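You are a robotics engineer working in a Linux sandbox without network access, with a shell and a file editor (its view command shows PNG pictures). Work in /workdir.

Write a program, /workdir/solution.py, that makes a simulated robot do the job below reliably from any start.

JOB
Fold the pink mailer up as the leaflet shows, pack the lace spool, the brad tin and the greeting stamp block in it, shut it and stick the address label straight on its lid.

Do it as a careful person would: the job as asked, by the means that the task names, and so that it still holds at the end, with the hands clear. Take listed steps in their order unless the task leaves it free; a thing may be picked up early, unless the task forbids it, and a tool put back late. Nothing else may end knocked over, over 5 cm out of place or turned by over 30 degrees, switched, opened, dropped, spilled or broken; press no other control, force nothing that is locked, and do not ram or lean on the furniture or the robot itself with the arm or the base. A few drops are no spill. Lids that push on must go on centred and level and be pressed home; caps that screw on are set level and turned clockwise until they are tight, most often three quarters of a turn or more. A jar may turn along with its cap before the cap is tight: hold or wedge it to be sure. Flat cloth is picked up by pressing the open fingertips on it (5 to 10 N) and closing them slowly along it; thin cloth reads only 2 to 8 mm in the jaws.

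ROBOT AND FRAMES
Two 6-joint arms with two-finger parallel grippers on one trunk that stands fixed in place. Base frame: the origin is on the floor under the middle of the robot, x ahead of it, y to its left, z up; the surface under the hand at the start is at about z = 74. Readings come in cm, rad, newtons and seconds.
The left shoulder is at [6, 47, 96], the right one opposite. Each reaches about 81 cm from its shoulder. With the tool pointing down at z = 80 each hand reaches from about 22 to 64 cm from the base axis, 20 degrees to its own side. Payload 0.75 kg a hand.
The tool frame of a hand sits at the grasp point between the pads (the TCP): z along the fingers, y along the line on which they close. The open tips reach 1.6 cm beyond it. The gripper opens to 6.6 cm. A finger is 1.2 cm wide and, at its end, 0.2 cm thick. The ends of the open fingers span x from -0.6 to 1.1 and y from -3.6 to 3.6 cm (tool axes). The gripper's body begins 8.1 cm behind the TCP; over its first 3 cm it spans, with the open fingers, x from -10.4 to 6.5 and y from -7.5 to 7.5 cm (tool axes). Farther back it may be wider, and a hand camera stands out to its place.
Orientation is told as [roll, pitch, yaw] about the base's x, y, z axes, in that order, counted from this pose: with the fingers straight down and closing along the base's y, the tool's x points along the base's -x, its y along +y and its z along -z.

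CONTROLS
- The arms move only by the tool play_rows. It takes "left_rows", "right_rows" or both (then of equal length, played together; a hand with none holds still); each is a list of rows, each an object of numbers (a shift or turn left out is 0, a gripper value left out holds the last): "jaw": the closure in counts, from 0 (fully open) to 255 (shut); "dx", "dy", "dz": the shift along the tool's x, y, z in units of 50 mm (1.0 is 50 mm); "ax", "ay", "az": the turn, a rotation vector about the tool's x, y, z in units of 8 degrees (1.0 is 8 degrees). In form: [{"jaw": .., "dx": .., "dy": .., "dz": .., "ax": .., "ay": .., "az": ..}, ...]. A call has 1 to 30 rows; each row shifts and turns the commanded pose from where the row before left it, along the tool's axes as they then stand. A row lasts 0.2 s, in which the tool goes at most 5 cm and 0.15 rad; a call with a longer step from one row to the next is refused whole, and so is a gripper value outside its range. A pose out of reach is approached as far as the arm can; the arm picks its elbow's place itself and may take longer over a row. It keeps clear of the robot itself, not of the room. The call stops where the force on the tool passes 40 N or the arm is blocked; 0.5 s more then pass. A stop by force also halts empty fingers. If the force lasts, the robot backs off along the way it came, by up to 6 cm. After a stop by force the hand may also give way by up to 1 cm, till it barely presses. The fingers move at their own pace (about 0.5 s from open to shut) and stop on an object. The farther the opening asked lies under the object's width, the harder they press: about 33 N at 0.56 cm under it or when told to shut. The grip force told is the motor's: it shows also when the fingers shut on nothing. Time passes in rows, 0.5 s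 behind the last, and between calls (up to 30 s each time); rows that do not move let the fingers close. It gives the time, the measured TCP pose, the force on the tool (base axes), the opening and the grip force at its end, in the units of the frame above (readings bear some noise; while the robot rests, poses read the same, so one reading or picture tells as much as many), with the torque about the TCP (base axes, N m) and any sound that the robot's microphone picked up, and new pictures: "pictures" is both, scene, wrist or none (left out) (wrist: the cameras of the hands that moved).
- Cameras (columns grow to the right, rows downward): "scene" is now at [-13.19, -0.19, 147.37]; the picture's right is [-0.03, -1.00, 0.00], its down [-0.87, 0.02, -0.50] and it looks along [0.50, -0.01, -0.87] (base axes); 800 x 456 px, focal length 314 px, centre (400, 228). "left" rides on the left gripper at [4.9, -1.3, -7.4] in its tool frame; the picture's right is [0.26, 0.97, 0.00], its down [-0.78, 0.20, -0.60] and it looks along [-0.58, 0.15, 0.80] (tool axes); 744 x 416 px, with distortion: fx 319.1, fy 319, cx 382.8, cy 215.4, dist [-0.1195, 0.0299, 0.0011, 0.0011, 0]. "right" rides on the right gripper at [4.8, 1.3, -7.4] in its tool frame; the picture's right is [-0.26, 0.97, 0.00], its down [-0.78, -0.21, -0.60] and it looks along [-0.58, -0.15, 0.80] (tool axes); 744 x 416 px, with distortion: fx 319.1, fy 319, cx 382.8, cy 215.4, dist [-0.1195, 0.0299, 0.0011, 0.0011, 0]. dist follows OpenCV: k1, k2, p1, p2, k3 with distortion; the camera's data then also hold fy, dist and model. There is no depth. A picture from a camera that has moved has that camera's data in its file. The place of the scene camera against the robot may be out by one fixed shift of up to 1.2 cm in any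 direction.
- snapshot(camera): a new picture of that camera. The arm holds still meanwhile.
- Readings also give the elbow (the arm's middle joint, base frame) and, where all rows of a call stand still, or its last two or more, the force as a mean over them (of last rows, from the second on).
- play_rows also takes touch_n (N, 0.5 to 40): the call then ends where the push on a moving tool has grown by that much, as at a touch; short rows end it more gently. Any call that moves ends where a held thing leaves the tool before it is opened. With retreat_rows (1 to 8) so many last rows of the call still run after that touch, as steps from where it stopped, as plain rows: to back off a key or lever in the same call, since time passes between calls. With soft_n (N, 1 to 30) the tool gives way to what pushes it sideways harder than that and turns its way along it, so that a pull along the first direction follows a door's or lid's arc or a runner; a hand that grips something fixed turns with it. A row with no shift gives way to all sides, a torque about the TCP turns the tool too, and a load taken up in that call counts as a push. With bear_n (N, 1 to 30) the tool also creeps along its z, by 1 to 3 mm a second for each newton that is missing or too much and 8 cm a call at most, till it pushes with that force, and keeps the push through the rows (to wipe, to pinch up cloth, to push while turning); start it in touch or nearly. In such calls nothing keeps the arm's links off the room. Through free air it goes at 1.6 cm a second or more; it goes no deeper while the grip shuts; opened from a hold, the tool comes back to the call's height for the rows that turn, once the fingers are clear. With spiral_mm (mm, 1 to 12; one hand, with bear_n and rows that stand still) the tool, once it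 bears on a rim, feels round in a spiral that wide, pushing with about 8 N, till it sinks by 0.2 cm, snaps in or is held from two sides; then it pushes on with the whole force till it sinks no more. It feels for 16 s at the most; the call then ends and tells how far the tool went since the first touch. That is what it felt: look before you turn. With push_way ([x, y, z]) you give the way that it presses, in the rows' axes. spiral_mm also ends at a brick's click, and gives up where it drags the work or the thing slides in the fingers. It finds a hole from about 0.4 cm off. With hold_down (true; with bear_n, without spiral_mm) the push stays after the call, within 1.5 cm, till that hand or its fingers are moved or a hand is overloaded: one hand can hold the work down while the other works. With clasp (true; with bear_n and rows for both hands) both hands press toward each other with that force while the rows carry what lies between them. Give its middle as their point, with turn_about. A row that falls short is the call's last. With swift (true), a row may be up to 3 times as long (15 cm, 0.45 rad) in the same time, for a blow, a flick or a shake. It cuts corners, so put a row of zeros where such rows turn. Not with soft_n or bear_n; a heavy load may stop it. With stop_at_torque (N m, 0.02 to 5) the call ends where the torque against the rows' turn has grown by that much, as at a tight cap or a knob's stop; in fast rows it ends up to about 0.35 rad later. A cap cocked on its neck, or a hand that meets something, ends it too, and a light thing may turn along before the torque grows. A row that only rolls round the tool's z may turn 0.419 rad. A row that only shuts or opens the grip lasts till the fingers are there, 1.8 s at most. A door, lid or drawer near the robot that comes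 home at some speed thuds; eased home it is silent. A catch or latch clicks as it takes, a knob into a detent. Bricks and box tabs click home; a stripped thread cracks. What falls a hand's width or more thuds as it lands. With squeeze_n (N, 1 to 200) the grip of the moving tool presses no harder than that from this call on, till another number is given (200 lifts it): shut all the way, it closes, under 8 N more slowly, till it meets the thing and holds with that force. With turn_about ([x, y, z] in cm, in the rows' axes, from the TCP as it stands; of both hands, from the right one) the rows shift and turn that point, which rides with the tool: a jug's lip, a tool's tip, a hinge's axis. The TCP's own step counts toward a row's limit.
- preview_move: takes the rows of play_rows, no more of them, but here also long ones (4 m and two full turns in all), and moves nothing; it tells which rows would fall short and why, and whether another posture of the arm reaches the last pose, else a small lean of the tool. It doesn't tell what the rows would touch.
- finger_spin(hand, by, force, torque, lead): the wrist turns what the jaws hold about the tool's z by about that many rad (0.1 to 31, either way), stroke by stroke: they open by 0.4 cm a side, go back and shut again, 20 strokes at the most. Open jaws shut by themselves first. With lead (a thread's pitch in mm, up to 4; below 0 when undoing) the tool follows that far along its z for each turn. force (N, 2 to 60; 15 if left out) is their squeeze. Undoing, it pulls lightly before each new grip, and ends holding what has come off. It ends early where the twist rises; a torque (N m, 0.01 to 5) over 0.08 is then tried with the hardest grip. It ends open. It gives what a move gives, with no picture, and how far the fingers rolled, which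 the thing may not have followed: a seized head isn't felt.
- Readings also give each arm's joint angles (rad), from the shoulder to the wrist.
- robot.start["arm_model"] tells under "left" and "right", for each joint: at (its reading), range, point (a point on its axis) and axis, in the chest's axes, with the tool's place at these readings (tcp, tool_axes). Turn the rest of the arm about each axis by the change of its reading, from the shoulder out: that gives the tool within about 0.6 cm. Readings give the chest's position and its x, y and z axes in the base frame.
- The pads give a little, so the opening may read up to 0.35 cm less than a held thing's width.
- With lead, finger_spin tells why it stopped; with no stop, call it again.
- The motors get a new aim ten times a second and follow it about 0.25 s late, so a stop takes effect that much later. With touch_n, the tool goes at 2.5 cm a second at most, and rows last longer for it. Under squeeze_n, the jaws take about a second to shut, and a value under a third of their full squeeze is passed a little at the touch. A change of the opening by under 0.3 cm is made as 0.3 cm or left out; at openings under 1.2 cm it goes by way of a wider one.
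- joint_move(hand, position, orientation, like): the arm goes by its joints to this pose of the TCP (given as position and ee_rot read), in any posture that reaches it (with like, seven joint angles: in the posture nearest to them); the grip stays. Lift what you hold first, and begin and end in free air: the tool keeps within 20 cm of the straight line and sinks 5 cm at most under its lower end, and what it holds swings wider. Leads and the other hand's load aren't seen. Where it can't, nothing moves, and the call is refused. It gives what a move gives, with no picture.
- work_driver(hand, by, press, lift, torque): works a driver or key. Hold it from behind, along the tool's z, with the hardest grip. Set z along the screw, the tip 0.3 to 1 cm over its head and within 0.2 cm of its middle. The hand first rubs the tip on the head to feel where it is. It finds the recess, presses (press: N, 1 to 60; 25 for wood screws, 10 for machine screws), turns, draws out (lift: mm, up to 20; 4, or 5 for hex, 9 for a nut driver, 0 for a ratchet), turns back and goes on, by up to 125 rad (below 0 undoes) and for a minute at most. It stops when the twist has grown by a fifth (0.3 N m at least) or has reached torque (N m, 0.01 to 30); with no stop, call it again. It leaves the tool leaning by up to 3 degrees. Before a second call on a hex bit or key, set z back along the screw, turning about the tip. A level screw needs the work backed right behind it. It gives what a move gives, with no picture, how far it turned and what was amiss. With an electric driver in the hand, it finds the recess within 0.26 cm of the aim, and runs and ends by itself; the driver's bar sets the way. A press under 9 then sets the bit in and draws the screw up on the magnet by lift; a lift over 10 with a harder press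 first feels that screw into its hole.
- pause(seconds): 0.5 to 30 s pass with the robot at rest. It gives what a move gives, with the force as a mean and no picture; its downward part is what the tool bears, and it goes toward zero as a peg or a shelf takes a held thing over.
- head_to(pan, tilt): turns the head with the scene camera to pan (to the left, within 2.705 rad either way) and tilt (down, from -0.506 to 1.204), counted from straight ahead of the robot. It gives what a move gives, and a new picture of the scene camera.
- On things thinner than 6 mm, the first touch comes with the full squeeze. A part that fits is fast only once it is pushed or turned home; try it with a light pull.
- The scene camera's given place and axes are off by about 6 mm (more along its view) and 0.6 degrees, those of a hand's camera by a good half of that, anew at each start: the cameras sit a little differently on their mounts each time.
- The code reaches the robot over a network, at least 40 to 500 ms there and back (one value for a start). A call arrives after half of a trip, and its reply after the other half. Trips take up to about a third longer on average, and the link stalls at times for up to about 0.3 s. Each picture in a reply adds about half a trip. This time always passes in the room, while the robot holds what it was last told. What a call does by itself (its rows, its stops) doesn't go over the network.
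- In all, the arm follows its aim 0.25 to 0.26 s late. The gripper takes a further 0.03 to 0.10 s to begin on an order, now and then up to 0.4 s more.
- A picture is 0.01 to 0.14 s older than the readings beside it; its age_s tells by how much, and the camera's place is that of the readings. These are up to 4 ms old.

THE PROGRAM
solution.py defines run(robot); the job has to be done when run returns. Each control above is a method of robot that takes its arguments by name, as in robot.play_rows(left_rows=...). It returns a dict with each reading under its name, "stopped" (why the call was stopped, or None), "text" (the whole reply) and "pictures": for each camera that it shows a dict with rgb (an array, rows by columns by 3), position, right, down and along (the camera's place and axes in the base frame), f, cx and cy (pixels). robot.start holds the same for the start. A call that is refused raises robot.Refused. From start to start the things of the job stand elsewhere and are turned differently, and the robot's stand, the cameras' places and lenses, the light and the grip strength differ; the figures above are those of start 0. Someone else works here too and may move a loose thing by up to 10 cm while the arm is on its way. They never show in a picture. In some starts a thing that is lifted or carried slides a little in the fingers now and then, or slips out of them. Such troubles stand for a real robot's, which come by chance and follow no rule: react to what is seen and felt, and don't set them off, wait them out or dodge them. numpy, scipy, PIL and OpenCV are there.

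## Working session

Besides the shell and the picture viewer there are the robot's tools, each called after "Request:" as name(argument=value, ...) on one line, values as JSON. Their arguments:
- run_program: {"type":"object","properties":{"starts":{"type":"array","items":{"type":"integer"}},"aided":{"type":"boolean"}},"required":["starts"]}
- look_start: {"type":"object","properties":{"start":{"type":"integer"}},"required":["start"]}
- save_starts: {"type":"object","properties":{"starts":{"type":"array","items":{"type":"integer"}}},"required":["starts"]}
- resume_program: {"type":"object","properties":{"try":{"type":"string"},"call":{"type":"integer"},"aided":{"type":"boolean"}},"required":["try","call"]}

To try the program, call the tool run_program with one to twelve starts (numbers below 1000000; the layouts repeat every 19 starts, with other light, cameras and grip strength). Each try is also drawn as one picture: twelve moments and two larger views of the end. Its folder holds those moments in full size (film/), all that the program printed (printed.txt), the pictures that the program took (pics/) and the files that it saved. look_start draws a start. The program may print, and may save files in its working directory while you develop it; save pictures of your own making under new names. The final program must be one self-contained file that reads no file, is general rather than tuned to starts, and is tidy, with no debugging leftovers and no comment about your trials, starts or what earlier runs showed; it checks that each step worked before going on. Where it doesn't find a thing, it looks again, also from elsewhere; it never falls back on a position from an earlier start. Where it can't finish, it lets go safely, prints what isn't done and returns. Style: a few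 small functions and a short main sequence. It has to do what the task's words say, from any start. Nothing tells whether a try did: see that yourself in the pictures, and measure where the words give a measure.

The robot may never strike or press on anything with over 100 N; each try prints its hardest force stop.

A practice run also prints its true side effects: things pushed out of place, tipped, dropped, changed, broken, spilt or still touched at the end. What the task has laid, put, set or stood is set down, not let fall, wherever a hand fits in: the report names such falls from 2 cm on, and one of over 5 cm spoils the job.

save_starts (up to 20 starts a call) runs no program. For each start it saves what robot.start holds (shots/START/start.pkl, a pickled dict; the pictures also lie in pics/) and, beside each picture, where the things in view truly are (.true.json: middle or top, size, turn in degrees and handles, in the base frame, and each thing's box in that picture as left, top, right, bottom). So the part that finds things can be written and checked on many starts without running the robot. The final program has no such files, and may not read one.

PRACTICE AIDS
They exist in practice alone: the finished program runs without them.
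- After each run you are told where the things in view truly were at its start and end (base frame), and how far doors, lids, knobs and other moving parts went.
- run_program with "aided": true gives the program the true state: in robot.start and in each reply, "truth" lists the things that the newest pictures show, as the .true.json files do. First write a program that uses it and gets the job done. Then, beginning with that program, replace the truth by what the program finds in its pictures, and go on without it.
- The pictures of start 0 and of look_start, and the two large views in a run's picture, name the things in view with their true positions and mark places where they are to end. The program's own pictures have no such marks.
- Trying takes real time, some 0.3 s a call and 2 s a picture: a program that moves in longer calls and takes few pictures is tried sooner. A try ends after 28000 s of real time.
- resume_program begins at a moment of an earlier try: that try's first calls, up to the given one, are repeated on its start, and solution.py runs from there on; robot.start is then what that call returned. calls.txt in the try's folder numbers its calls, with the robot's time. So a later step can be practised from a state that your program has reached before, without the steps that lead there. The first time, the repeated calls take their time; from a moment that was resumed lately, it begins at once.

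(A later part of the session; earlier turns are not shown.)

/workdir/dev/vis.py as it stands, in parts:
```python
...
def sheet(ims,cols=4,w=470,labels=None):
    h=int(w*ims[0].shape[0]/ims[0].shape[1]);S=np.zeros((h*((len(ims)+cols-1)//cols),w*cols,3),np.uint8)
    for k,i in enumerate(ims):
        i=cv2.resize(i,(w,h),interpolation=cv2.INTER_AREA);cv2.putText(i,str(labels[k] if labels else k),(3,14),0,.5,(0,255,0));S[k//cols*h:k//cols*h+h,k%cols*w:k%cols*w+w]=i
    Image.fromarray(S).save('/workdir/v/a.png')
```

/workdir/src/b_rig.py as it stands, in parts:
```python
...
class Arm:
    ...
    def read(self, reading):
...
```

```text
truly, parts that move: pink mailer back wall turns from 90 (shut) to 0 (open) degrees: -0 at the start, -0 to 91.2 on the way, 90.9 at the end; pink mailer right back ear turns from 90 (shut) to 0 (open) degrees: 0 at the start, 0 to 155.3 on the way, 89.5 at the end; pink mailer right outer wall turns from 90 (shut) to 0 (open) degrees: -0 at the start, -0 to 90.4 on the way, 89.6 at the end; pink mailer lid turns from 90 (shut) to 0 (open) degrees: -0 at the start, -0.7 to 91.5 on the way, 91.5 at the end; pink mailer left back ear turns from 90 (shut) to 0 (open) degrees: 0 at the start, 0 to 154.3 on the way, 89.5 at the end; pink mailer right lid wing turns from 90 (shut) to 0 (open) degrees: 0 at the start, -7.4 to 172 on the way, 102.9 at the end; pink mailer front wall turns from 90 (shut) to 0 (open) degrees: 0 at the start, 0 to 153.8 on the way, 89.4 at the end; pink mailer right wall top turns from 90 (shut) to 0 (open) degrees: 0 at the start, 0 to 98.2 on the way, 81.6 at the end
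The mailer is folded, packed, shut and labelled.

start 71: the program ran to its end; ended at 1095 s after 455 calls; force stops 1, the hardest at 55 N; side effects: none; picture: runs/096_start71/film.png
truly, at the start (base frame, cm): pink mailer middle [30.9, -3.5, 74.1], turned -83.0 degrees; lace spool middle [32.7, 34.3, 75.3], turned 88.0 degrees; pink mailer inside top [31.3, -3.4, 74.3], turned -83.0 degrees; brad tin middle [32.4, 24.9, 75.3], turned -92.0 degrees; greeting stamp block middle [37.5, 29.4, 75.3], turned -92.0 degrees; address label middle [44.4, 29.2, 82.0], turned -92.0 degrees; pink mailer back wall middle [39.6, -2.3, 74.1], turned to -0.0 degrees (shut 90.0, open 0.0); pink mailer left back ear middle [38.0, 9.1, 74.1], turned to 0.0 degrees (shut 90.0, open 0.0); pink mailer left outer wall middle [29.3, 8.9, 74.1], turned to -0.0 degrees (shut 90.0, open 0.0); pink mailer left wall top middle [28.8, 12.4, 74.1], turned to 0.0 degrees (shut 90.0, open 0.0); label feeder middle [48.4, 29.0, 78.2], turned -92.0 degrees; pink mailer lid middle [48.2, -1.2, 74.1], turned to -0.0 degrees (shut 90.0, open 0.0); pink mailer left lid wing middle [46.9, 9.2, 74.1], turned to 0.0 degrees (shut 90.0, open 0.0); brick chimney middle [45.5, 41.5, 75.7], turned -82.0 degrees; pink mailer front wall middle [22.2, -4.6, 74.1], turned to 0.0 degrees (shut 90.0, open 0.0); pink mailer left front ear middle [20.8, 6.8, 74.1], turned to -0.0 degrees (shut 90.0, open 0.0)
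truly, at the end (base frame, cm): address label middle [37.6, -2.1, 80.4], turned -90.0 degrees; pink mailer right wall top middle [37.4, -9.3, 80.5], turned to 81.1 degrees (shut 90.0, open 0.0); pink mailer left wall top middle [37.6, 8.7, 80.5], turned to 82.6 degrees (shut 90.0, open 0.0); label feeder middle [48.5, 29.0, 78.2], turned -92.0 degrees; pink mailer right outer wall middle [37.4, -9.7, 77.3], turned to 89.6 degrees (shut 90.0, open 0.0); pink mailer right inner wall middle [37.4, -9.0, 77.5], turned to 98.2 degrees (shut 90.0, open 0.0); brown project board middle [42.4, 29.2, 74.2], turned -92.0 degrees; pink mailer left outer wall middle [37.6, 9.0, 77.3], turned to 89.6 degrees (shut 90.0, open 0.0); pink mailer right lid wing middle [37.6, -8.0, 77.9], turned to 102.9 degrees (shut 90.0, open 0.0); pink mailer left inner wall middle [37.6, 8.3, 77.4], turned to 96.7 degrees (shut 90.0, open 0.0); pink mailer left lid wing middle [37.7, 7.4, 78.0], turned to 102.9 degrees (shut 90.0, open 0.0); pink mailer lid middle [37.6, -0.3, 80.2], turned to 91.5 degrees (shut 90.0, open 0.0); pink t-shirt middle [45.8, -40.4, 77.3], its own corners (two of the hem, then the upper outer ends) [[43.4, -43.3, 74.1], [44.4, -37.4, 74.1], [42.8, -31.5, 74.1], [50.4, -45.0, 74.1]], the middle of its top edge [47.2, -37.7, 80.0], 19% lying open; brick chimney middle [45.5, 41.5, 75.7], turned -82.0 degrees; pink mailer back wall middle [43.1, -0.4, 77.3], turned to 90.9 degrees (shut 90.0, open 0.0); pink mailer tuck flap middle [32.1, -0.3, 77.2], turned to 88.1 degrees (shut 90.0, open 0.0)
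truly, parts that move: pink mailer back wall turns from 90 (shut) to 0 (open) degrees: -0 at the start, -0 to 91.2 on the way, 90.9 at the end; pink mailer left back ear turns from 90 (shut) to 0 (open) degrees: 0 at the start, 0 to 154.2 on the way, 89.5 at the end; pink mailer left outer wall turns from 90 (shut) to 0 (open) degrees: -0 at the start, -0 to 90.4 on the way, 89.6 at the end; pink mailer left wall top turns from 90 (shut) to 0 (open) degrees: 0 at the start, 0 to 98.4 on the way, 82.6 at the end; pink mailer lid turns from 90 (shut) to 0 (open) degrees: -0 at the start, -1.2 to 91.5 on the way, 91.5 at the end; pink mailer left lid wing turns from 90 (shut) to 0 (open) degrees: 0 at the start, 0 to 172 on the way, 102.9 at the end; pink mailer front wall turns from 90 (shut) to 0 (open) degrees: 0 at the start, 0 to 156.2 on the way, 89.4 at the end; pink mailer left front ear turns from 90 (shut) to 0 (open) degrees: -0 at the start, -62.7 to 150.6 on the way, 89.5 at the end
The mailer is folded, packed, shut and labelled.

start 73: the program ran to its end; ended at 1258 s after 471 calls; force stops 1, the hardest at 40 N; side effects: none; picture: runs/096_start73/film.png
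truly, at the start (base frame, cm): pink mailer middle [30.7, -4.6, 74.1], turned -79.0 degrees; lace spool middle [33.7, 34.8, 75.3], turned 92.0 degrees; pink mailer inside top [31.1, -4.5, 74.3], turned -79.0 degrees; brad tin middle [33.9, 25.4, 75.3], turned -88.0 degrees; greeting stamp block middle [38.8, 30.2, 75.3], turned -88.0 degrees; address label middle [45.7, 30.4, 82.0], turned -88.0 degrees; pink mailer left outer wall middle [28.3, 7.7, 74.1], turned to -0.0 degrees (shut 90.0, open 0.0); pink mailer left wall top middle [27.6, 11.1, 74.1], turned to 0.0 degrees (shut 90.0, open 0.0); pink mailer left front ear middle [20.0, 5.0, 74.1], turned to -0.0 degrees (shut 90.0, open 0.0); pink mailer left back ear middle [37.0, 8.4, 74.1], turned to 0.0 degrees (shut 90.0, open 0.0); pink mailer front wall middle [22.1, -6.3, 74.1], turned to 0.0 degrees (shut 90.0, open 0.0); pink mailer left inner wall middle [27.0, 14.4, 74.1], turned to 0.0 degrees (shut 90.0, open 0.0); pink mailer back wall middle [39.4, -2.9, 74.1], turned to -0.0 degrees (shut 90.0, open 0.0); brick chimney middle [45.5, 41.5, 75.7], turned -82.0 degrees; label feeder middle [49.7, 30.5, 78.2], turned -88.0 degrees; pink mailer left lid wing middle [45.8, 9.1, 74.1], turned to 0.0 degrees (shut 90.0, open 0.0)
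truly, at the end (base frame, cm): address label middle [38.8, -2.4, 80.4], turned -90.0 degrees; pink mailer right wall top middle [38.6, -9.4, 80.5], turned to 80.7 degrees (shut 90.0, open 0.0); pink mailer left wall top middle [38.6, 8.6, 80.5], turned to 80.5 degrees (shut 90.0, open 0.0); pink mailer right outer wall middle [38.6, -9.8, 77.3], turned to 89.6 degrees (shut 90.0, open 0.0); pink mailer right inner wall middle [38.6, -9.1, 77.5], turned to 98.6 degrees (shut 90.0, open 0.0); pink mailer left outer wall middle [38.6, 8.9, 77.3], turned to 89.6 degrees (shut 90.0, open 0.0); pink mailer right lid wing middle [38.7, -8.1, 78.0], turned to 103.0 degrees (shut 90.0, open 0.0); label feeder middle [49.7, 30.5, 78.2], turned -88.0 degrees; pink mailer left inner wall middle [38.6, 8.2, 77.5], turned to 98.7 degrees (shut 90.0, open 0.0); pink mailer left lid wing middle [38.8, 7.3, 78.0], turned to 103.0 degrees (shut 90.0, open 0.0); brown project board middle [43.6, 30.4, 74.2], turned -88.0 degrees; pink t-shirt middle [45.8, -40.4, 77.3], its own corners (two of the hem, then the upper outer ends) [[43.4, -43.3, 74.1], [44.5, -37.4, 74.1], [42.8, -31.5, 74.1], [50.4, -45.0, 74.1]], the middle of its top edge [47.2, -37.7, 80.0], 19% lying open; pink mailer lid middle [38.7, -0.4, 80.2], turned to 91.5 degrees (shut 90.0, open 0.0); brick chimney middle [45.5, 41.5, 75.7], turned -82.0 degrees; pink mailer front wall middle [32.9, -0.4, 77.3], turned to 89.4 degrees (shut 90.0, open 0.0); pink mailer tuck flap middle [33.3, -0.4, 77.2], turned to 88.1 degrees (shut 90.0, open 0.0)
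truly, parts that move: pink mailer left outer wall turns from 90 (shut) to 0 (open) degrees: -0 at the start, -0 to 90.4 on the way, 89.6 at the end; pink mailer left wall top turns from 90 (shut) to 0 (open) degrees: 0 at the start, 0 to 97.9 on the way, 80.5 at the end; pink mailer left front ear turns from 90 (shut) to 0 (open) degrees: -0 at the start, -60.3 to 149.6 on the way, 89.5 at the end; pink mailer left back ear turns from 90 (shut) to 0 (open) degrees: 0 at the start, 0 to 153 on the way, 89.5 at the end; pink mailer front wall turns from 90 (shut) to 0 (open) degrees: 0 at the start, 0 to 155.4 on the way, 89.4 at the end; pink mailer left inner wall turns from 90 (shut) to 0 (open) degrees: 0 at the start, 0 to 110.5 on the way, 98.7 at the end; pink mailer back wall turns from 90 (shut) to 0 (open) degrees: -0 at the start, -0 to 91.2 on the way, 90.9 at the end; pink mailer left lid wing turns from 90 (shut) to 0 (open) degrees: 0 at the start, 0 to 172 on the way, 103 at the end
The mailer is folded, packed, shut and labelled.

start 74: the program ran to its end; ended at 1127 s after 468 calls; force stops 0; side effects: none; picture: runs/096_start74/film.png
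truly, at the start (base frame, cm): pink mailer middle [32.9, -7.7, 74.1], turned -63.0 degrees; lace spool middle [29.4, 35.8, 75.3], turned 84.0 degrees; pink mailer inside top [33.2, -7.5, 74.3], turned -63.0 degrees; brad tin middle [28.3, 26.4, 75.3], turned -96.0 degrees; greeting stamp block middle [33.8, 30.6, 75.3], turned -96.0 degrees; address label middle [40.6, 29.8, 82.0], turned -96.0 degrees; pink mailer left back ear middle [35.4, 6.5, 74.1], turned to 0.0 degrees (shut 90.0, open 0.0); pink mailer back wall middle [40.7, -3.7, 74.1], turned to -0.0 degrees (shut 90.0, open 0.0); pink mailer left outer wall middle [27.2, 3.5, 74.1], turned to -0.0 degrees (shut 90.0, open 0.0); pink mailer left wall top middle [25.7, 6.6, 74.1], turned to 0.0 degrees (shut 90.0, open 0.0); pink mailer left lid wing middle [43.7, 9.6, 74.1], turned to 0.0 degrees (shut 90.0, open 0.0); pink mailer lid middle [48.4, 0.2, 74.1], turned to -0.0 degrees (shut 90.0, open 0.0); pink mailer left inner wall middle [24.1, 9.6, 74.1], turned to 0.0 degrees (shut 90.0, open 0.0); pink mailer left front ear middle [20.0, -1.3, 74.1], turned to -0.0 degrees (shut 90.0, open 0.0); pink mailer front wall middle [25.0, -11.7, 74.1], turned to 0.0 degrees (shut 90.0, open 0.0); pink mailer right back ear middle [45.8, -14.0, 74.1], turned to 0.0 degrees (shut 90.0, open 0.0)
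truly, at the end (base frame, cm): address label middle [38.5, -3.0, 80.4], turned -85.0 degrees; pink mailer right wall top middle [39.2, -10.0, 80.4], turned to 92.8 degrees (shut 90.0, open 0.0); label feeder middle [44.7, 29.3, 78.2], turned -96.0 degrees; pink mailer left wall top middle [38.1, 8.0, 80.4], turned to 90.7 degrees (shut 90.0, open 0.0); pink mailer right outer wall middle [39.2, -10.3, 77.3], turned to 89.6 degrees (shut 90.0, open 0.0); pink mailer right inner wall middle [39.1, -9.6, 77.3], turned to 86.6 degrees (shut 90.0, open 0.0); pink mailer right lid wing middle [39.2, -8.7, 78.0], turned to 103.2 degrees (shut 90.0, open 0.0); brown project board middle [38.6, 30.0, 74.2], turned -96.0 degrees; pink mailer left outer wall middle [38.0, 8.3, 77.3], turned to 89.6 degrees (shut 90.0, open 0.0); pink mailer left inner wall middle [38.1, 7.6, 77.3], turned to 88.6 degrees (shut 90.0, open 0.0); pink mailer left lid wing middle [38.3, 6.7, 78.0], turned to 102.9 degrees (shut 90.0, open 0.0); pink mailer lid middle [38.7, -1.0, 80.2], turned to 91.5 degrees (shut 90.0, open 0.0); pink t-shirt middle [45.8, -40.4, 77.3], its own corners (two of the hem, then the upper outer ends) [[43.4, -43.3, 74.1], [44.4, -37.4, 74.1], [42.8, -31.5, 74.1], [50.4, -45.0, 74.1]], the middle of its top edge [47.2, -37.7, 80.0], 19% lying open; pink mailer front wall middle [32.9, -1.4, 77.3], turned to 89.4 degrees (shut 90.0, open 0.0); pink mailer tuck flap middle [33.2, -1.3, 77.2], turned to 88.1 degrees (shut 90.0, open 0.0); brick chimney middle [45.5, 41.5, 75.7], turned -82.0 degrees
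truly, parts that move: pink mailer left back ear turns from 90 (shut) to 0 (open) degrees: 0 at the start, 0 to 155.8 on the way, 89.5 at the end; pink mailer back wall turns from 90 (shut) to 0 (open) degrees: -0 at the start, -0 to 91.2 on the way, 90.9 at the end; pink mailer left outer wall turns from 90 (shut) to 0 (open) degrees: -0 at the start, -0 to 90.4 on the way, 89.6 at the end; pink mailer left wall top turns from 90 (shut) to 0 (open) degrees: 0 at the start, 0 to 98.8 on the way, 90.7 at the end; pink mailer left lid wing turns from 90 (shut) to 0 (open) degrees: 0 at the start, 0 to 172 on the way, 102.9 at the end; pink mailer lid turns from 90 (shut) to 0 (open) degrees: -0 at the start, -1.2 to 91.5 on the way, 91.5 at the end; pink mailer left inner wall turns from 90 (shut) to 0 (open) degrees: 0 at the start, 0 to 109.2 on the way, 88.6 at the end; pink mailer left front ear turns from 90 (shut) to 0 (open) degrees: -0 at the start, -64.5 to 153 on the way, 89.5 at the end
the right wing: the right lid wing springs back too far
The mailer is folded, packed, shut and labelled.

start 75: the program ran to its end; ended at 1213 s after 519 calls; force stops 2, the hardest at 50 N; side effects: none; picture: runs/096_start75/film.png
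truly, at the start (base frame, cm): pink mailer middle [26.2, -3.9, 74.1], turned -86.0 degrees; lace spool middle [50.2, 24.0, 75.3], turned -96.0 degrees; pink mailer inside top [26.6, -3.9, 74.3], turned -86.0 degrees; brad tin middle [51.1, 33.4, 75.3], turned 84.0 degrees; greeting stamp block middle [45.7, 29.2, 75.3], turned 84.0 degrees; address label middle [38.8, 29.8, 82.0], turned 84.0 degrees; pink mailer back wall middle [35.0, -3.4, 74.1], turned to -0.0 degrees (shut 90.0, open 0.0); pink mailer lid middle [43.6, -2.8, 74.1], turned to -0.0 degrees (shut 90.0, open 0.0); pink mailer left back ear middle [34.1, 8.1, 74.1], turned to 0.0 degrees (shut 90.0, open 0.0); pink mailer right back ear middle [35.6, -14.8, 74.1], turned to 0.0 degrees (shut 90.0, open 0.0); pink mailer left lid wing middle [43.0, 7.7, 74.1], turned to 0.0 degrees (shut 90.0, open 0.0); pink mailer right lid wing middle [44.3, -13.3, 74.1], turned to 0.0 degrees (shut 90.0, open 0.0); pink mailer left outer wall middle [25.4, 8.6, 74.1], turned to -0.0 degrees (shut 90.0, open 0.0); pink mailer right outer wall middle [27.0, -16.4, 74.1], turned to -0.0 degrees (shut 90.0, open 0.0); pink mailer tuck flap middle [51.9, -2.3, 74.1], turned to -0.0 degrees (shut 90.0, open 0.0); label feeder middle [34.8, 30.2, 78.2], turned 84.0 degrees
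truly, at the end (base frame, cm): address label middle [37.3, -2.4, 80.4], turned -88.0 degrees; label feeder middle [35.0, 30.2, 78.2], turned 84.0 degrees; pink mailer right wall top middle [37.4, -9.7, 80.5], turned to 80.4 degrees (shut 90.0, open 0.0); pink mailer left wall top middle [36.8, 8.3, 80.5], turned to 81.8 degrees (shut 90.0, open 0.0); pink mailer right outer wall middle [37.4, -10.1, 77.3], turned to 89.6 degrees (shut 90.0, open 0.0); pink mailer right inner wall middle [37.4, -9.4, 77.5], turned to 98.8 degrees (shut 90.0, open 0.0); brown project board middle [41.0, 29.6, 74.2], turned 84.0 degrees; pink mailer right lid wing middle [37.5, -8.4, 77.9], turned to 102.9 degrees (shut 90.0, open 0.0); pink mailer left outer wall middle [36.8, 8.6, 77.3], turned to 89.6 degrees (shut 90.0, open 0.0); pink mailer left inner wall middle [36.8, 7.9, 77.4], turned to 97.5 degrees (shut 90.0, open 0.0); pink mailer left lid wing middle [37.0, 7.0, 78.0], turned to 102.9 degrees (shut 90.0, open 0.0); pink mailer lid middle [37.2, -0.7, 80.2], turned to 91.5 degrees (shut 90.0, open 0.0); pink t-shirt middle [45.8, -40.4, 77.3], its own corners (two of the hem, then the upper outer ends) [[43.4, -43.3, 74.1], [44.5, -37.4, 74.1], [42.8, -31.5, 74.1], [50.4, -45.0, 74.1]], the middle of its top edge [47.2, -37.7, 80.0], 19% lying open; brick chimney middle [45.5, 41.5, 75.7], turned -82.0 degrees; pink mailer back wall middle [42.7, -0.5, 77.3], turned to 90.9 degrees (shut 90.0, open 0.0); pink mailer tuck flap middle [31.7, -0.9, 77.2], turned to 88.1 degrees (shut 90.0, open 0.0)
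truly, parts that move: pink mailer back wall turns from 90 (shut) to 0 (open) degrees: -0 at the start, -0.1 to 91.2 on the way, 90.9 at the end; pink mailer lid turns from 90 (shut) to 0 (open) degrees: -0 at the start, -1 to 91.5 on the way, 91.5 at the end; pink mailer left back ear turns from 90 (shut) to 0 (open) degrees: 0 at the start, 0 to 157 on the way, 89.5 at the end; pink mailer right back ear turns from 90 (shut) to 0 (open) degrees: 0 at the start, 0 to 151.9 on the way, 89.5 at the end; pink mailer left lid wing turns from 90 (shut) to 0 (open) degrees: 0 at the start, 0 to 172 on the way, 102.9 at the end; pink mailer right lid wing turns from 90 (shut) to 0 (open) degrees: 0 at the start, -7.7 to 172 on the way, 102.9 at the end; pink mailer left outer wall turns from 90 (shut) to 0 (open) degrees: -0 at the start, -0 to 90.4 on the way, 89.6 at the end; pink mailer right outer wall turns from 90 (shut) to 0 (open) degrees: -0 at the start, -0 to 90.4 on the way, 89.6 at the end
the front wall: the front wall springs back too far
The mailer is folded, packed, shut and labelled.

start 76: the program ran to its end; ended at 1239 s after 457 calls; force stops 0; side effects: none; picture: runs/096_start76/film.png
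truly, at the start (base frame, cm): pink mailer middle [31.5, -7.0, 74.1], turned -54.0 degrees; lace spool middle [28.0, 34.5, 75.3], turned 88.0 degrees; pink mailer inside top [31.9, -6.8, 74.3], turned -54.0 degrees; brad tin middle [27.6, 25.1, 75.3], turned -92.0 degrees; greeting stamp block middle [32.8, 29.6, 75.3], turned -92.0 degrees; address label middle [39.6, 29.4, 82.0], turned -92.0 degrees; pink mailer back wall middle [38.6, -1.8, 74.1], turned to -0.0 degrees (shut 90.0, open 0.0); pink mailer left back ear middle [31.7, 7.4, 74.1], turned to 0.0 degrees (shut 90.0, open 0.0); pink mailer lid middle [45.6, 3.3, 74.1], turned to -0.0 degrees (shut 90.0, open 0.0); pink mailer left outer wall middle [24.1, 3.0, 74.1], turned to -0.0 degrees (shut 90.0, open 0.0); pink mailer right back ear middle [45.3, -11.1, 74.1], turned to 0.0 degrees (shut 90.0, open 0.0); pink mailer front wall middle [24.5, -12.2, 74.1], turned to 0.0 degrees (shut 90.0, open 0.0); pink mailer right outer wall middle [39.0, -17.1, 74.1], turned to -0.0 degrees (shut 90.0, open 0.0); pink mailer left lid wing middle [39.4, 11.8, 74.1], turned to 0.0 degrees (shut 90.0, open 0.0); pink mailer left wall top middle [22.1, 5.8, 74.1], turned to 0.0 degrees (shut 90.0, open 0.0); pink mailer right lid wing middle [51.9, -5.1, 74.1], turned to 0.0 degrees (shut 90.0, open 0.0)
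truly, at the end (base frame, cm): address label middle [37.8, -1.8, 80.4], turned -89.0 degrees; label feeder middle [43.7, 29.2, 78.2], turned -92.0 degrees; pink mailer right wall top middle [37.8, -9.4, 80.5], turned to 87.8 degrees (shut 90.0, open 0.0); pink mailer left wall top middle [37.7, 8.6, 80.5], turned to 89.5 degrees (shut 90.0, open 0.0); brown project board middle [37.6, 29.5, 74.2], turned -92.0 degrees; pink mailer right outer wall middle [37.8, -9.7, 77.3], turned to 89.6 degrees (shut 90.0, open 0.0); pink mailer left outer wall middle [37.7, 9.0, 77.3], turned to 89.6 degrees (shut 90.0, open 0.0); pink mailer right inner wall middle [37.8, -9.0, 77.4], turned to 91.6 degrees (shut 90.0, open 0.0); pink mailer right lid wing middle [38.0, -8.1, 77.9], turned to 102.9 degrees (shut 90.0, open 0.0); pink mailer left inner wall middle [37.7, 8.3, 77.4], turned to 89.8 degrees (shut 90.0, open 0.0); pink mailer left lid wing middle [37.8, 7.3, 78.0], turned to 103.0 degrees (shut 90.0, open 0.0); pink mailer lid middle [37.8, -0.4, 80.2], turned to 91.5 degrees (shut 90.0, open 0.0); pink t-shirt middle [45.8, -40.4, 77.3], its own corners (two of the hem, then the upper outer ends) [[43.4, -43.3, 74.1], [44.4, -37.4, 74.1], [42.8, -31.5, 74.1], [50.4, -45.0, 74.1]], the middle of its top edge [47.2, -37.7, 80.0], 19% lying open; brick chimney middle [45.5, 41.5, 75.7], turned -82.0 degrees; pink mailer back wall middle [43.4, -0.3, 77.3], turned to 90.9 degrees (shut 90.0, open 0.0); pink mailer tuck flap middle [32.4, -0.4, 77.2], turned to 88.1 degrees (shut 90.0, open 0.0)
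truly, parts that move: pink mailer back wall turns from 90 (shut) to 0 (open) degrees: -0 at the start, -0 to 91.2 on the way, 90.9 at the end; pink mailer left back ear turns from 90 (shut) to 0 (open) degrees: 0 at the start, 0 to 160.9 on the way, 89.5 at the end; pink mailer lid turns from 90 (shut) to 0 (open) degrees: -0 at the start, -1.5 to 91.5 on the way, 91.5 at the end; pink mailer left outer wall turns from 90 (shut) to 0 (open) degrees: -0 at the start, -0 to 90.4 on the way, 89.6 at the end; pink mailer right back ear turns from 90 (shut) to 0 (open) degrees: 0 at the start, 0 to 154.1 on the way, 89.5 at the end; pink mailer front wall turns from 90 (shut) to 0 (open) degrees: 0 at the start, 0 to 154.6 on the way, 89.4 at the end; pink mailer right outer wall turns from 90 (shut) to 0 (open) degrees: -0 at the start, -0 to 90.4 on the way, 89.6 at the end; pink mailer left lid wing turns from 90 (shut) to 0 (open) degrees: 0 at the start, 0 to 172 on the way, 103 at the end
The mailer is folded, packed, shut and labelled.

start 79: the program ran to its end; ended at 1157 s after 462 calls; force stops 0; side effects: none; picture: runs/096_start79/film.png
truly, at the start (base frame, cm): pink mailer middle [31.2, -2.5, 74.1], turned -92.0 degrees; lace spool middle [29.0, 38.9, 75.3], turned 93.0 degrees; pink mailer inside top [31.6, -2.5, 74.3], turned -92.0 degrees; brad tin middle [29.5, 29.5, 75.3], turned -87.0 degrees; greeting stamp block middle [34.2, 34.5, 75.3], turned -87.0 degrees; address label middle [41.0, 34.8, 82.0], turned -87.0 degrees; pink mailer left outer wall middle [31.6, 10.0, 74.1], turned to -0.0 degrees (shut 90.0, open 0.0); pink mailer left front ear middle [22.9, 9.3, 74.1], turned to -0.0 degrees (shut 90.0,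 open 0.0); pink mailer front wall middle [22.4, -2.2, 74.1], turned to 0.0 degrees (shut 90.0, open 0.0); pink mailer left wall top middle [31.7, 13.5, 74.1], turned to 0.0 degrees (shut 90.0, open 0.0); pink mailer left back ear middle [40.2, 8.8, 74.1], turned to 0.0 degrees (shut 90.0, open 0.0); pink mailer back wall middle [40.0, -2.7, 74.1], turned to -0.0 degrees (shut 90.0, open 0.0); pink mailer left inner wall middle [31.8, 16.9, 74.1], turned to 0.0 degrees (shut 90.0, open 0.0); brick chimney middle [45.5, 46.5, 75.7], turned -82.0 degrees; label feeder middle [45.1, 35.0, 78.2], turned -87.0 degrees; little shop counter middle [46.0, 54.5, 75.7], turned -85.0 degrees
truly, at the end (base frame, cm): address label middle [39.4, -1.8, 80.4], turned -92.0 degrees; pink mailer left wall top middle [39.7, 9.3, 80.5], turned to 88.4 degrees (shut 90.0, open 0.0); pink mailer right wall top middle [39.0, -8.7, 80.5], turned to 86.1 degrees (shut 90.0, open 0.0); pink mailer left outer wall middle [39.7, 9.7, 77.3], turned to 89.6 degrees (shut 90.0, open 0.0); pink mailer right outer wall middle [38.9, -9.0, 77.3], turned to 89.6 degrees (shut 90.0, open 0.0); label feeder middle [45.3, 35.0, 78.2], turned -87.0 degrees; pink mailer left inner wall middle [39.7, 8.9, 77.4], turned to 91.0 degrees (shut 90.0, open 0.0); pink mailer right inner wall middle [39.0, -8.3, 77.4], turned to 93.2 degrees (shut 90.0, open 0.0); pink mailer left lid wing middle [39.7, 8.0, 78.0], turned to 103.0 degrees (shut 90.0, open 0.0); pink mailer right lid wing middle [39.1, -7.4, 78.0], turned to 103.0 degrees (shut 90.0, open 0.0); pink t-shirt middle [45.9, -35.5, 77.1], its own corners (two of the hem, then the upper outer ends) [[43.4, -38.3, 74.1], [44.4, -32.4, 74.1], [42.7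, -24.7, 74.2], [50.4, -40.0, 74.1]], the middle of its top edge [47.6, -33.0, 79.9], 20% lying open; brown project board middle [39.2, 34.6, 74.2], turned -87.0 degrees; pink mailer lid middle [39.4, 0.3, 80.2], turned to 91.5 degrees (shut 90.0, open 0.0); pink mailer front wall middle [33.6, 0.5, 77.3], turned to 89.4 degrees (shut 90.0, open 0.0); pink mailer tuck flap middle [33.9, 0.5, 77.2], turned to 88.1 degrees (shut 90.0, open 0.0); pink mailer back wall middle [44.9, 0.1, 77.3], turned to 90.9 degrees (shut 90.0, open 0.0)
truly, parts that move: pink mailer left outer wall turns from 90 (shut) to 0 (open) degrees: -0 at the start, -0 to 90.4 on the way, 89.6 at the end; pink mailer left front ear turns from 90 (shut) to 0 (open) degrees: -0 at the start, -57.5 to 148.2 on the way, 89.5 at the end; pink mailer front wall turns from 90 (shut) to 0 (open) degrees: 0 at the start, 0 to 154.6 on the way, 89.4 at the end; pink mailer left wall top turns from 90 (shut) to 0 (open) degrees: 0 at the start, 0 to 98.1 on the way, 88.4 at the end; pink mailer left back ear turns from 90 (shut) to 0 (open) degrees: 0 at the start, 0 to 154 on the way, 89.5 at the end; pink mailer back wall turns from 90 (shut) to 0 (open) degrees: -0 at the start, -0 to 91.2 on the way, 90.9 at the end; pink mailer left inner wall turns from 90 (shut) to 0 (open) degrees: 0 at the start, 0 to 110.9 on the way, 91 at the end; pink mailer left lid wing turns from 90 (shut) to 0 (open) degrees: 0 at the start, 0 to 172 on the way, 103 at the end
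The mailer is folded, packed, shut and labelled.

start 82: the program ran to its end; ended at 1390 s after 533 calls; force stops 1, the hardest at 50 N; side effects: none; picture: runs/096_start82/film.png
truly, at the start (base frame, cm): pink mailer middle [27.6, -1.4, 74.1], turned -75.0 degrees; lace spool middle [26.2, 35.4, 75.3], turned 85.0 degrees; pink mailer inside top [28.0, -1.3, 74.3], turned -75.0 degrees; brad tin middle [25.5, 26.0, 75.3], turned -95.0 degrees; greeting stamp block middle [30.8, 30.3, 75.3], turned -95.0 degrees; address label middle [37.7, 29.8, 82.0], turned -95.0 degrees; pink mailer left outer wall middle [24.4, 10.7, 74.1], turned to -0.0 degrees (shut 90.0, open 0.0); pink mailer left back ear middle [33.1, 11.9, 74.1], turned to 0.0 degrees (shut 90.0, open 0.0); pink mailer back wall middle [36.1, 0.9, 74.1], turned to -0.0 degrees (shut 90.0, open 0.0); pink mailer left wall top middle [23.5, 14.1, 74.1], turned to 0.0 degrees (shut 90.0, open 0.0); pink mailer front wall middle [19.1, -3.6, 74.1], turned to 0.0 degrees (shut 90.0, open 0.0); pink mailer left inner wall middle [22.7, 17.4, 74.1], turned to 0.0 degrees (shut 90.0, open 0.0); pink mailer left lid wing middle [41.8, 13.2, 74.1], turned to 0.0 degrees (shut 90.0, open 0.0); pink mailer lid middle [44.5, 3.0, 74.1], turned to -0.0 degrees (shut 90.0, open 0.0); pink mailer right back ear middle [38.9, -10.3, 74.1], turned to 0.0 degrees (shut 90.0, open 0.0); pink mailer right outer wall middle [30.7, -13.5, 74.1], turned to -0.0 degrees (shut 90.0, open 0.0)
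truly, at the end (base frame, cm): pink mailer middle [38.7, 0.5, 74.1], turned -90.0 degrees; address label middle [35.2, 30.4, 78.7], turned -93.0 degrees; label feeder middle [41.7, 29.4, 78.2], turned -95.0 degrees; pink mailer right wall top middle [38.7, -8.6, 80.5], turned to 87.5 degrees (shut 90.0, open 0.0); pink mailer left wall top middle [38.7, 9.5, 80.5], turned to 87.0 degrees (shut 90.0, open 0.0); pink mailer right outer wall middle [38.7, -8.9, 77.3], turned to 89.6 degrees (shut 90.0, open 0.0); pink mailer right inner wall middle [38.7, -8.2, 77.4], turned to 91.8 degrees (shut 90.0, open 0.0); pink mailer right lid wing middle [38.8, -7.2, 77.9], turned to 103.0 degrees (shut 90.0, open 0.0); brown project board middle [35.6, 29.9, 74.2], turned -95.0 degrees; pink mailer left outer wall middle [38.7, 9.8, 77.3], turned to 89.6 degrees (shut 90.0, open 0.0); pink mailer left inner wall middle [38.7, 9.1, 77.4], turned to 92.3 degrees (shut 90.0, open 0.0); pink mailer left lid wing middle [38.8, 8.1, 78.0], turned to 103.0 degrees (shut 90.0, open 0.0); pink t-shirt middle [40.8, -40.4, 77.3], its own corners (two of the hem, then the upper outer ends) [[38.4, -43.3, 74.1], [39.4, -37.4, 74.1], [37.8, -31.5, 74.1], [45.4, -45.0, 74.1]], the middle of its top edge [42.2, -37.7, 80.0], 19% lying open; pink mailer lid middle [38.7, 0.4, 80.2], turned to 91.2 degrees (shut 90.0, open 0.0); brick chimney middle [40.5, 41.5, 75.7], turned -82.0 degrees; little street lamp middle [47.0, 43.0, 77.8], turned 90.0 degrees
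truly, parts that move: pink mailer left outer wall turns from 90 (shut) to 0 (open) degrees: -0 at the start, -0 to 90.4 on the way, 89.6 at the end; pink mailer left back ear turns from 90 (shut) to 0 (open) degrees: 0 at the start, 0 to 155 on the way, 89.5 at the end; pink mailer back wall turns from 90 (shut) to 0 (open) degrees: -0 at the start, -0 to 91.2 on the way, 91.2 at the end; pink mailer left wall top turns from 90 (shut) to 0 (open) degrees: 0 at the start, 0 to 98.6 on the way, 87 at the end; pink mailer front wall turns from 90 (shut) to 0 (open) degrees: 0 at the start, 0 to 154.1 on the way, 89.2 at the end; pink mailer left inner wall turns from 90 (shut) to 0 (open) degrees: 0 at the start, 0 to 109.8 on the way, 92.3 at the end; pink mailer left lid wing turns from 90 (shut) to 0 (open) degrees: 0 at the start, 0 to 172 on the way, 103 at the end; pink mailer lid turns from 90 (shut) to 0 (open) degrees: -0 at the start, -0.9 to 91.2 on the way, 91.2 at the end
packing the stamp block: the fingers do not get round the stamp block
the label: the label is nowhere to be seen
the label: the label is nowhere to be seen
the label: the label is nowhere to be seen
the label: the label is nowhere to be seen
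Not done: the label, pressing the label on

start 83: the program ran to its end; ended at 1243 s after 475 calls; force stops 2, the hardest at 54 N; side effects: none; picture: runs/096_start83/film.png
truly, at the start (base frame, cm): pink mailer middle [27.9, -1.7, 74.1], turned -64.0 degrees; lace spool middle [29.5, 39.1, 75.3], turned 83.0 degrees; pink mailer inside top [28.2, -1.5, 74.3], turned -64.0 degrees; brad tin middle [28.4, 29.8, 75.3], turned -97.0 degrees; greeting stamp block middle [33.9, 33.8, 75.3], turned -97.0 degrees; address label middle [40.7, 33.0, 82.0], turned -97.0 degrees; pink mailer back wall middle [35.8, 2.2, 74.1], turned to -0.0 degrees (shut 90.0, open 0.0); pink mailer left outer wall middle [22.3, 9.5, 74.1], turned to -0.0 degrees (shut 90.0, open 0.0); pink mailer left back ear middle [30.5, 12.5, 74.1], turned to 0.0 degrees (shut 90.0, open 0.0); pink mailer front wall middle [20.0, -5.6, 74.1], turned to 0.0 degrees (shut 90.0, open 0.0); pink mailer lid middle [43.5, 6.1, 74.1], turned to -0.0 degrees (shut 90.0, open 0.0); pink mailer left inner wall middle [19.2, 15.7, 74.1], turned to 0.0 degrees (shut 90.0, open 0.0); pink mailer right back ear middle [40.7, -8.1, 74.1], turned to 0.0 degrees (shut 90.0, open 0.0); pink mailer left lid wing middle [38.8, 15.5, 74.1], turned to 0.0 degrees (shut 90.0, open 0.0); pink mailer right outer wall middle [33.4, -12.9, 74.1], turned to -0.0 degrees (shut 90.0, open 0.0); pink mailer right front ear middle [25.2, -15.8, 74.1], turned to -0.0 degrees (shut 90.0, open 0.0)
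truly, at the end (base frame, cm): address label middle [38.8, -2.2, 80.4], turned -87.0 degrees; pink mailer right wall top middle [38.3, -9.2, 80.5], turned to 89.1 degrees (shut 90.0, open 0.0); pink mailer left wall top middle [37.7, 8.9, 80.5], turned to 86.3 degrees (shut 90.0, open 0.0); label feeder middle [45.0, 32.5, 78.2], turned -96.0 degrees; pink mailer right outer wall middle [38.3, -9.5, 77.3], turned to 89.6 degrees (shut 90.0, open 0.0); pink mailer right inner wall middle [38.3, -8.8, 77.4], turned to 90.2 degrees (shut 90.0, open 0.0); pink mailer right lid wing middle [38.3, -7.8, 78.0], turned to 103.0 degrees (shut 90.0, open 0.0); pink mailer left outer wall middle [37.7, 9.2, 77.3], turned to 89.6 degrees (shut 90.0, open 0.0); pink mailer left inner wall middle [37.7, 8.5, 77.4], turned to 93.0 degrees (shut 90.0, open 0.0); pink mailer left lid wing middle [37.8, 7.5, 78.0], turned to 103.0 degrees (shut 90.0, open 0.0); brown project board middle [38.9, 33.2, 74.2], turned -96.0 degrees; pink t-shirt middle [45.9, -35.6, 77.0], its own corners (two of the hem, then the upper outer ends) [[43.4, -38.3, 74.1], [44.4, -32.4, 74.1], [43.2, -23.4, 74.7], [50.4, -40.0, 74.1]], the middle of its top edge [47.7, -33.1, 79.5], 20% lying open; pink mailer lid middle [38.0, -0.2, 80.2], turned to 91.5 degrees (shut 90.0, open 0.0); pink mailer front wall middle [32.3, -0.3, 77.3], turned to 89.4 degrees (shut 90.0, open 0.0); pink mailer tuck flap middle [32.6, -0.3, 77.2], turned to 88.1 degrees (shut 90.0, open 0.0); pink mailer back wall middle [43.6, 0.0, 77.3], turned to 90.9 degrees (shut 90.0, open 0.0)
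truly, parts that move: pink mailer back wall turns from 90 (shut) to 0 (open) degrees: -0 at the start, -0 to 91.2 on the way, 90.9 at the end; pink mailer left outer wall turns from 90 (shut) to 0 (open) degrees: -0 at the start, -0 to 90.4 on the way, 89.6 at the end; pink mailer left back ear turns from 90 (shut) to 0 (open) degrees: 0 at the start, 0 to 157.3 on the way, 89.5 at the end; pink mailer front wall turns from 90 (shut) to 0 (open) degrees: 0 at the start, 0 to 156.2 on the way, 89.4 at the end; pink mailer lid turns from 90 (shut) to 0 (open) degrees: -0 at the start, -0.7 to 91.5 on the way, 91.5 at the end; pink mailer left inner wall turns from 90 (shut) to 0 (open) degrees: 0 at the start, 0 to 110.5 on the way, 93 at the end; pink mailer right back ear turns from 90 (shut) to 0 (open) degrees: 0 at the start, 0 to 157.1 on the way, 89.5 at the end; pink mailer left lid wing turns from 90 (shut) to 0 (open) degrees: 0 at the start, 0 to 172 on the way, 103 at the end
The mailer is folded, packed, shut and labelled.

start 88: the program ran to its end; ended at 1075 s after 456 calls; force stops 0; side effects: none; picture: runs/096_start88/film.png
truly, at the start (base frame, cm): pink mailer middle [25.0, -5.9, 74.1], turned -91.0 degrees; lace spool middle [35.8, 34.5, 75.3], turned 83.0 degrees; pink mailer inside top [25.4, -5.9, 74.3], turned -91.0 degrees; brad tin middle [34.6, 25.1, 75.3], turned -97.0 degrees; greeting stamp block middle [40.2, 29.2, 75.3], turned -97.0 degrees; address label middle [47.0, 28.3, 82.0], turned -97.0 degrees; pink mailer left back ear middle [33.8, 5.5, 74.1], turned to 0.0 degrees (shut 90.0, open 0.0); pink mailer left lid wing middle [42.6, 4.4, 74.1], turned to 0.0 degrees (shut 90.0, open 0.0);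 pink mailer back wall middle [33.8, -6.0, 74.1], turned to -0.0 degrees (shut 90.0, open 0.0); pink mailer lid middle [42.4, -6.1, 74.1], turned to -0.0 degrees (shut 90.0, open 0.0); pink mailer left outer wall middle [25.2, 6.6, 74.1], turned to -0.0 degrees (shut 90.0, open 0.0); pink mailer left wall top middle [25.2, 10.1, 74.1], turned to 0.0 degrees (shut 90.0, open 0.0); pink mailer left inner wall middle [25.3, 13.5, 74.1], turned to 0.0 degrees (shut 90.0, open 0.0); pink mailer tuck flap middle [50.7, -6.3, 74.1], turned to -0.0 degrees (shut 90.0, open 0.0); pink mailer right back ear middle [33.5, -17.5, 74.1], turned to 0.0 degrees (shut 90.0, open 0.0); pink mailer right lid wing middle [42.3, -16.7, 74.1], turned to 0.0 degrees (shut 90.0, open 0.0)
truly, at the end (base frame, cm): address label middle [39.7, -2.4, 80.4], turned -90.0 degrees; pink mailer right wall top middle [39.4, -9.5, 80.5], turned to 81.6 degrees (shut 90.0, open 0.0); pink mailer left wall top middle [39.7, 8.6, 80.5], turned to 85.2 degrees (shut 90.0, open 0.0); pink mailer right outer wall middle [39.4, -9.8, 77.3], turned to 89.6 degrees (shut 90.0, open 0.0); pink mailer right inner wall middle [39.4, -9.1, 77.5], turned to 97.7 degrees (shut 90.0, open 0.0); pink mailer right lid wing middle [39.6, -8.1, 78.0], turned to 103.0 degrees (shut 90.0, open 0.0); label feeder middle [51.0, 27.8, 78.2], turned -97.0 degrees; pink mailer left outer wall middle [39.7, 8.9, 77.3], turned to 89.6 degrees (shut 90.0, open 0.0); brown project board middle [44.9, 28.6, 74.2], turned -97.0 degrees; pink mailer left inner wall middle [39.7, 8.2, 77.4], turned to 94.2 degrees (shut 90.0, open 0.0); pink mailer left lid wing middle [39.8, 7.2, 78.0], turned to 103.0 degrees (shut 90.0, open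 0.0); pink mailer lid middle [39.6, -0.5, 80.2], turned to 91.5 degrees (shut 90.0, open 0.0); pink t-shirt middle [45.8, -40.4, 77.3], its own corners (two of the hem, then the upper outer ends) [[43.4, -43.3, 74.1], [44.5, -37.4, 74.1], [42.8, -31.5, 74.1], [50.4, -45.0, 74.1]], the middle of its top edge [47.2, -37.7, 80.0], 19% lying open; brick chimney middle [45.5, 41.5, 75.7], turned -82.0 degrees; pink mailer front wall middle [33.9, -0.4, 77.3], turned to 89.4 degrees (shut 90.0, open 0.0); pink mailer tuck flap middle [34.2, -0.4, 77.2], turned to 88.1 degrees (shut 90.0, open 0.0)
truly, parts that move: pink mailer left back ear turns from 90 (shut) to 0 (open) degrees: 0 at the start, 0 to 154 on the way, 89.5 at the end; pink mailer left lid wing turns from 90 (shut) to 0 (open) degrees: 0 at the start, 0 to 172 on the way, 103 at the end; pink mailer back wall turns from 90 (shut) to 0 (open) degrees: -0 at the start, -0 to 91.2 on the way, 90.9 at the end; pink mailer lid turns from 90 (shut) to 0 (open) degrees: -0 at the start, -1.1 to 91.5 on the way, 91.5 at the end; pink mailer left outer wall turns from 90 (shut) to 0 (open) degrees: -0 at the start, -0 to 90.4 on the way, 89.6 at the end; pink mailer left wall top turns from 90 (shut) to 0 (open) degrees: 0 at the start, 0 to 98.1 on the way, 85.2 at the end; pink mailer left inner wall turns from 90 (shut) to 0 (open) degrees: 0 at the start, 0 to 110.6 on the way, 94.2 at the end; pink mailer tuck flap turns from 90 (shut) to 0 (open) degrees: -0 at the start, -0.7 to 115.2 on the way, 88.1 at the end
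The mailer is folded, packed, shut and labelled.
```

```bash
cd /workdir; ls runs/096_start82/pics | tr '\n' ' ' | cut -c1-1800; echo; awk 'NR>=280 && NR<=335' runs/096_start82/calls.txt | cut -c1-130
```

```text
000_left.json 000_left.png 000_right.json 000_right.png 000_scene.json 000_scene.png 009_left.json 009_left.png 010_right.json 010_right.png 012_left.json 012_left.png 015_left.json 015_left.png 018_left.json 018_left.png 020_left.json 020_left.png 023_left.json 023_left.png 025_left.json 025_left.png 028_left.json 028_left.png 032_right.json 032_right.png 034_right.json 034_right.png 037_right.json 037_right.png 039_right.json 039_right.png 042_right.json 042_right.png 044_right.json 044_right.png 047_right.json 047_right.png 051_left.json 051_left.png 054_left.json 054_left.png 055_right.json 055_right.png 057_right.json 057_right.png 072_left.json 072_left.png 073_right.json 073_right.png 075_right.json 075_right.png 085_left.json 085_left.png 086_right.json 086_right.png 087_left.json 087_left.png 088_right.json 088_right.png 089_left.json 089_left.png 090_right.json 090_right.png 093_right.json 093_right.png 096_right.json 096_right.png 106_right.json 106_right.png 108_right.json 108_right.png 111_right.json 111_right.png 114_right.json 114_right.png 124_right.json 124_right.png 127_right.json 127_right.png 129_right.json 129_right.png 132_right.json 132_right.png 140_right.json 140_right.png 142_right.json 142_right.png 144_right.json 144_right.png 147_right.json 147_right.png 155_right.json 155_right.png 164_right.json 164_right.png 167_left.json 167_left.png 168_right.json 168_right.png 170_left.json 170_left.png 174_left.json 174_left.png 181_left.json 181_left.png 183_left.json 183_left.png 185_left.json 185_left.png 188_left.json 188_left.png 196_left.json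 196_left.png 204_left.json 204_left.png 206_left.json 206_left.png 208_left.json 208_left.png 212_left.json 212_left.png 216_left.json 216_left.png 220_left.json 220_left.png 221_right.json 221_right.png 22

280 713.0 s snapshot
281 713.6 s snapshot
282 716.8 s play_rows
283 718.0 s play_rows
284 719.0 s play_rows
285 720.1 s play_rows
286 721.9 s play_rows
287 726.1 s play_rows
288 727.8 s play_rows
289 728.1 s snapshot
290 728.6 s snapshot
291 731.5 s play_rows
292 731.8 s snapshot
293 734.9 s play_rows
294 735.2 s snapshot
295 737.0 s play_rows
296 737.2 s snapshot
297 742.0 s play_rows
298 742.2 s snapshot
299 743.8 s play_rows
300 745.9 s play_rows
301 747.1 s play_rows
302 748.0 s play_rows
303 749.6 s play_rows
304 750.7 s play_rows
305 751.6 s joint_move
306 755.8 s play_rows
307 756.0 s snapshot
308 756.5 s snapshot
309 759.3 s play_rows
310 759.5 s snapshot
311 762.7 s play_rows
312 763.0 s snapshot
313 768.9 s play_rows
314 769.1 s snapshot
315 770.7 s play_rows
316 772.7 s play_rows
317 774.7 s play_rows
318 777.0 s play_rows
319 783.4 s play_rows
320 783.7 s snapshot
321 788.5 s play_rows
322 790.5 s play_rows
323 792.1 s play_rows
324 793.2 s play_rows
325 798.8 s play_rows
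326 799.1 s snapshot
327 803.5 s play_rows
328 803.7 s snapshot
329 806.6 s play_rows
330 806.8 s snapshot
331 808.4 s play_rows
332 810.4 s play_rows
333 812.2 s play_rows
334 814.6 s play_rows
335 819.3 s play_rows
```

View /workdir/runs/096_start82/film.png

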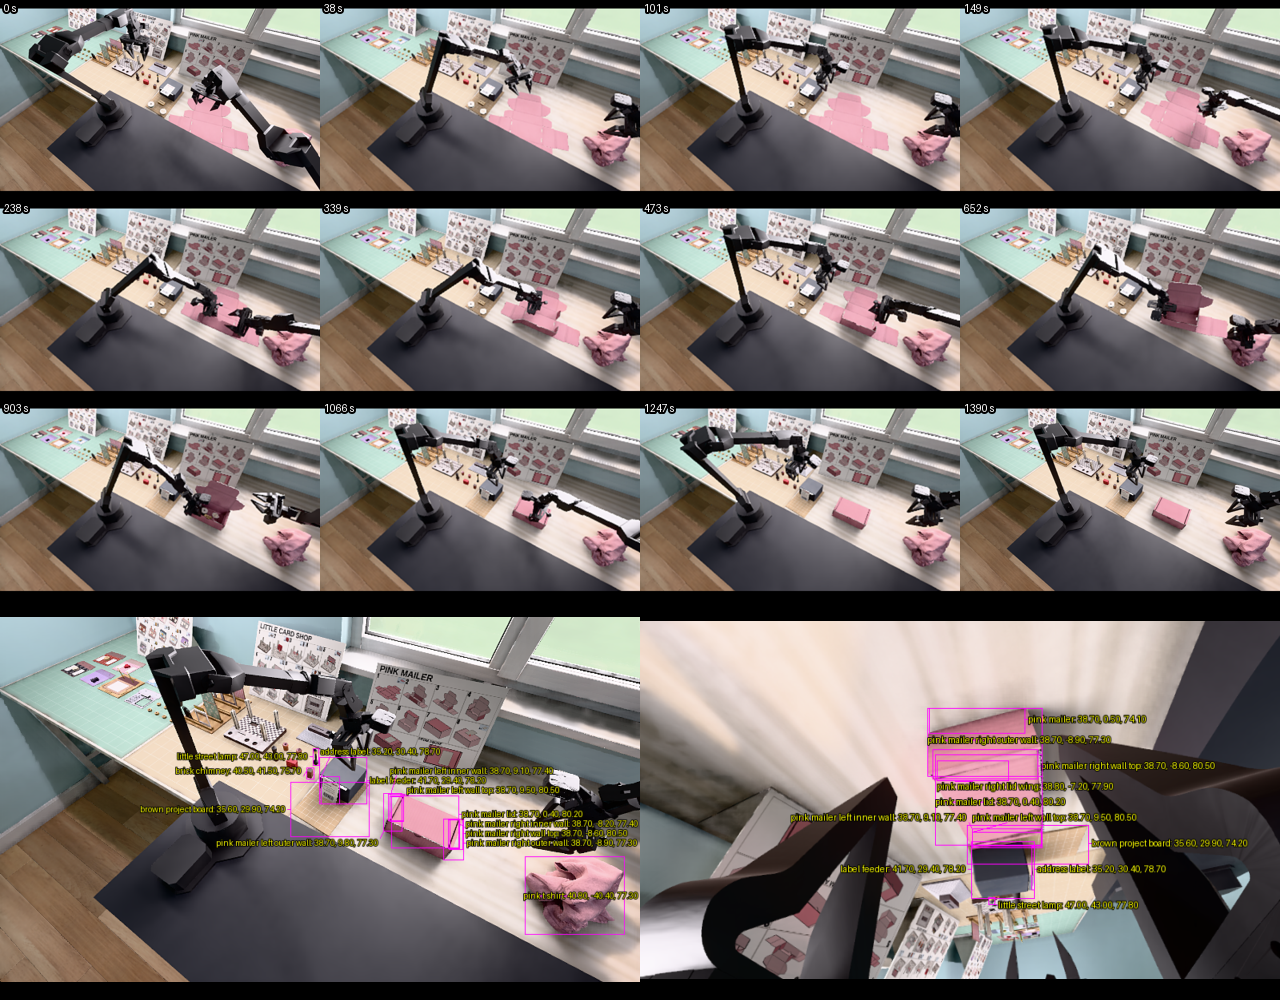

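```bash
cd /workdir && ls runs/096_start82/pics/*_left.png | sed 's/.*\///;s/_left.png//' | awk '$1>=289' | tr '\n' ' '; cat > /tmp/e9.py <<'E'
exec(open('dev/vis.py').read())
ns=[int(a) for a in sys.argv[2:]]
sheet([np.array(Image.open(f'runs/{sys.argv[1]}/pics/{n:03d}_left.png').convert('RGB')) for n in ns],cols=3,w=520,labels=ns)
E
python3 /tmp/e9.py 096_start82 296 298 310 312 314 326 328 330 341 2>&1 | tail -1
```

```text
333 336 338 340 342 351 354 356 359 373 375 390 392 407 443 445 448 452 466 468 471 485 490 492 494 496 498 500 503 505 507 509 515 517 519 521 524 526 528 530 532 534 540 542 545 547 549 551 553 555 557 559 565 568 570 572 574 576 578 580 582 584 FileNotFoundError: [Errno 2] No such file or directory: 'runs/096_start82/pics/296_left.png'
```

```bash
cd /workdir && python3 /tmp/e9.py 096_start82 336 342 354 356 359 373 375 390 490
```

```text
(no output)
```

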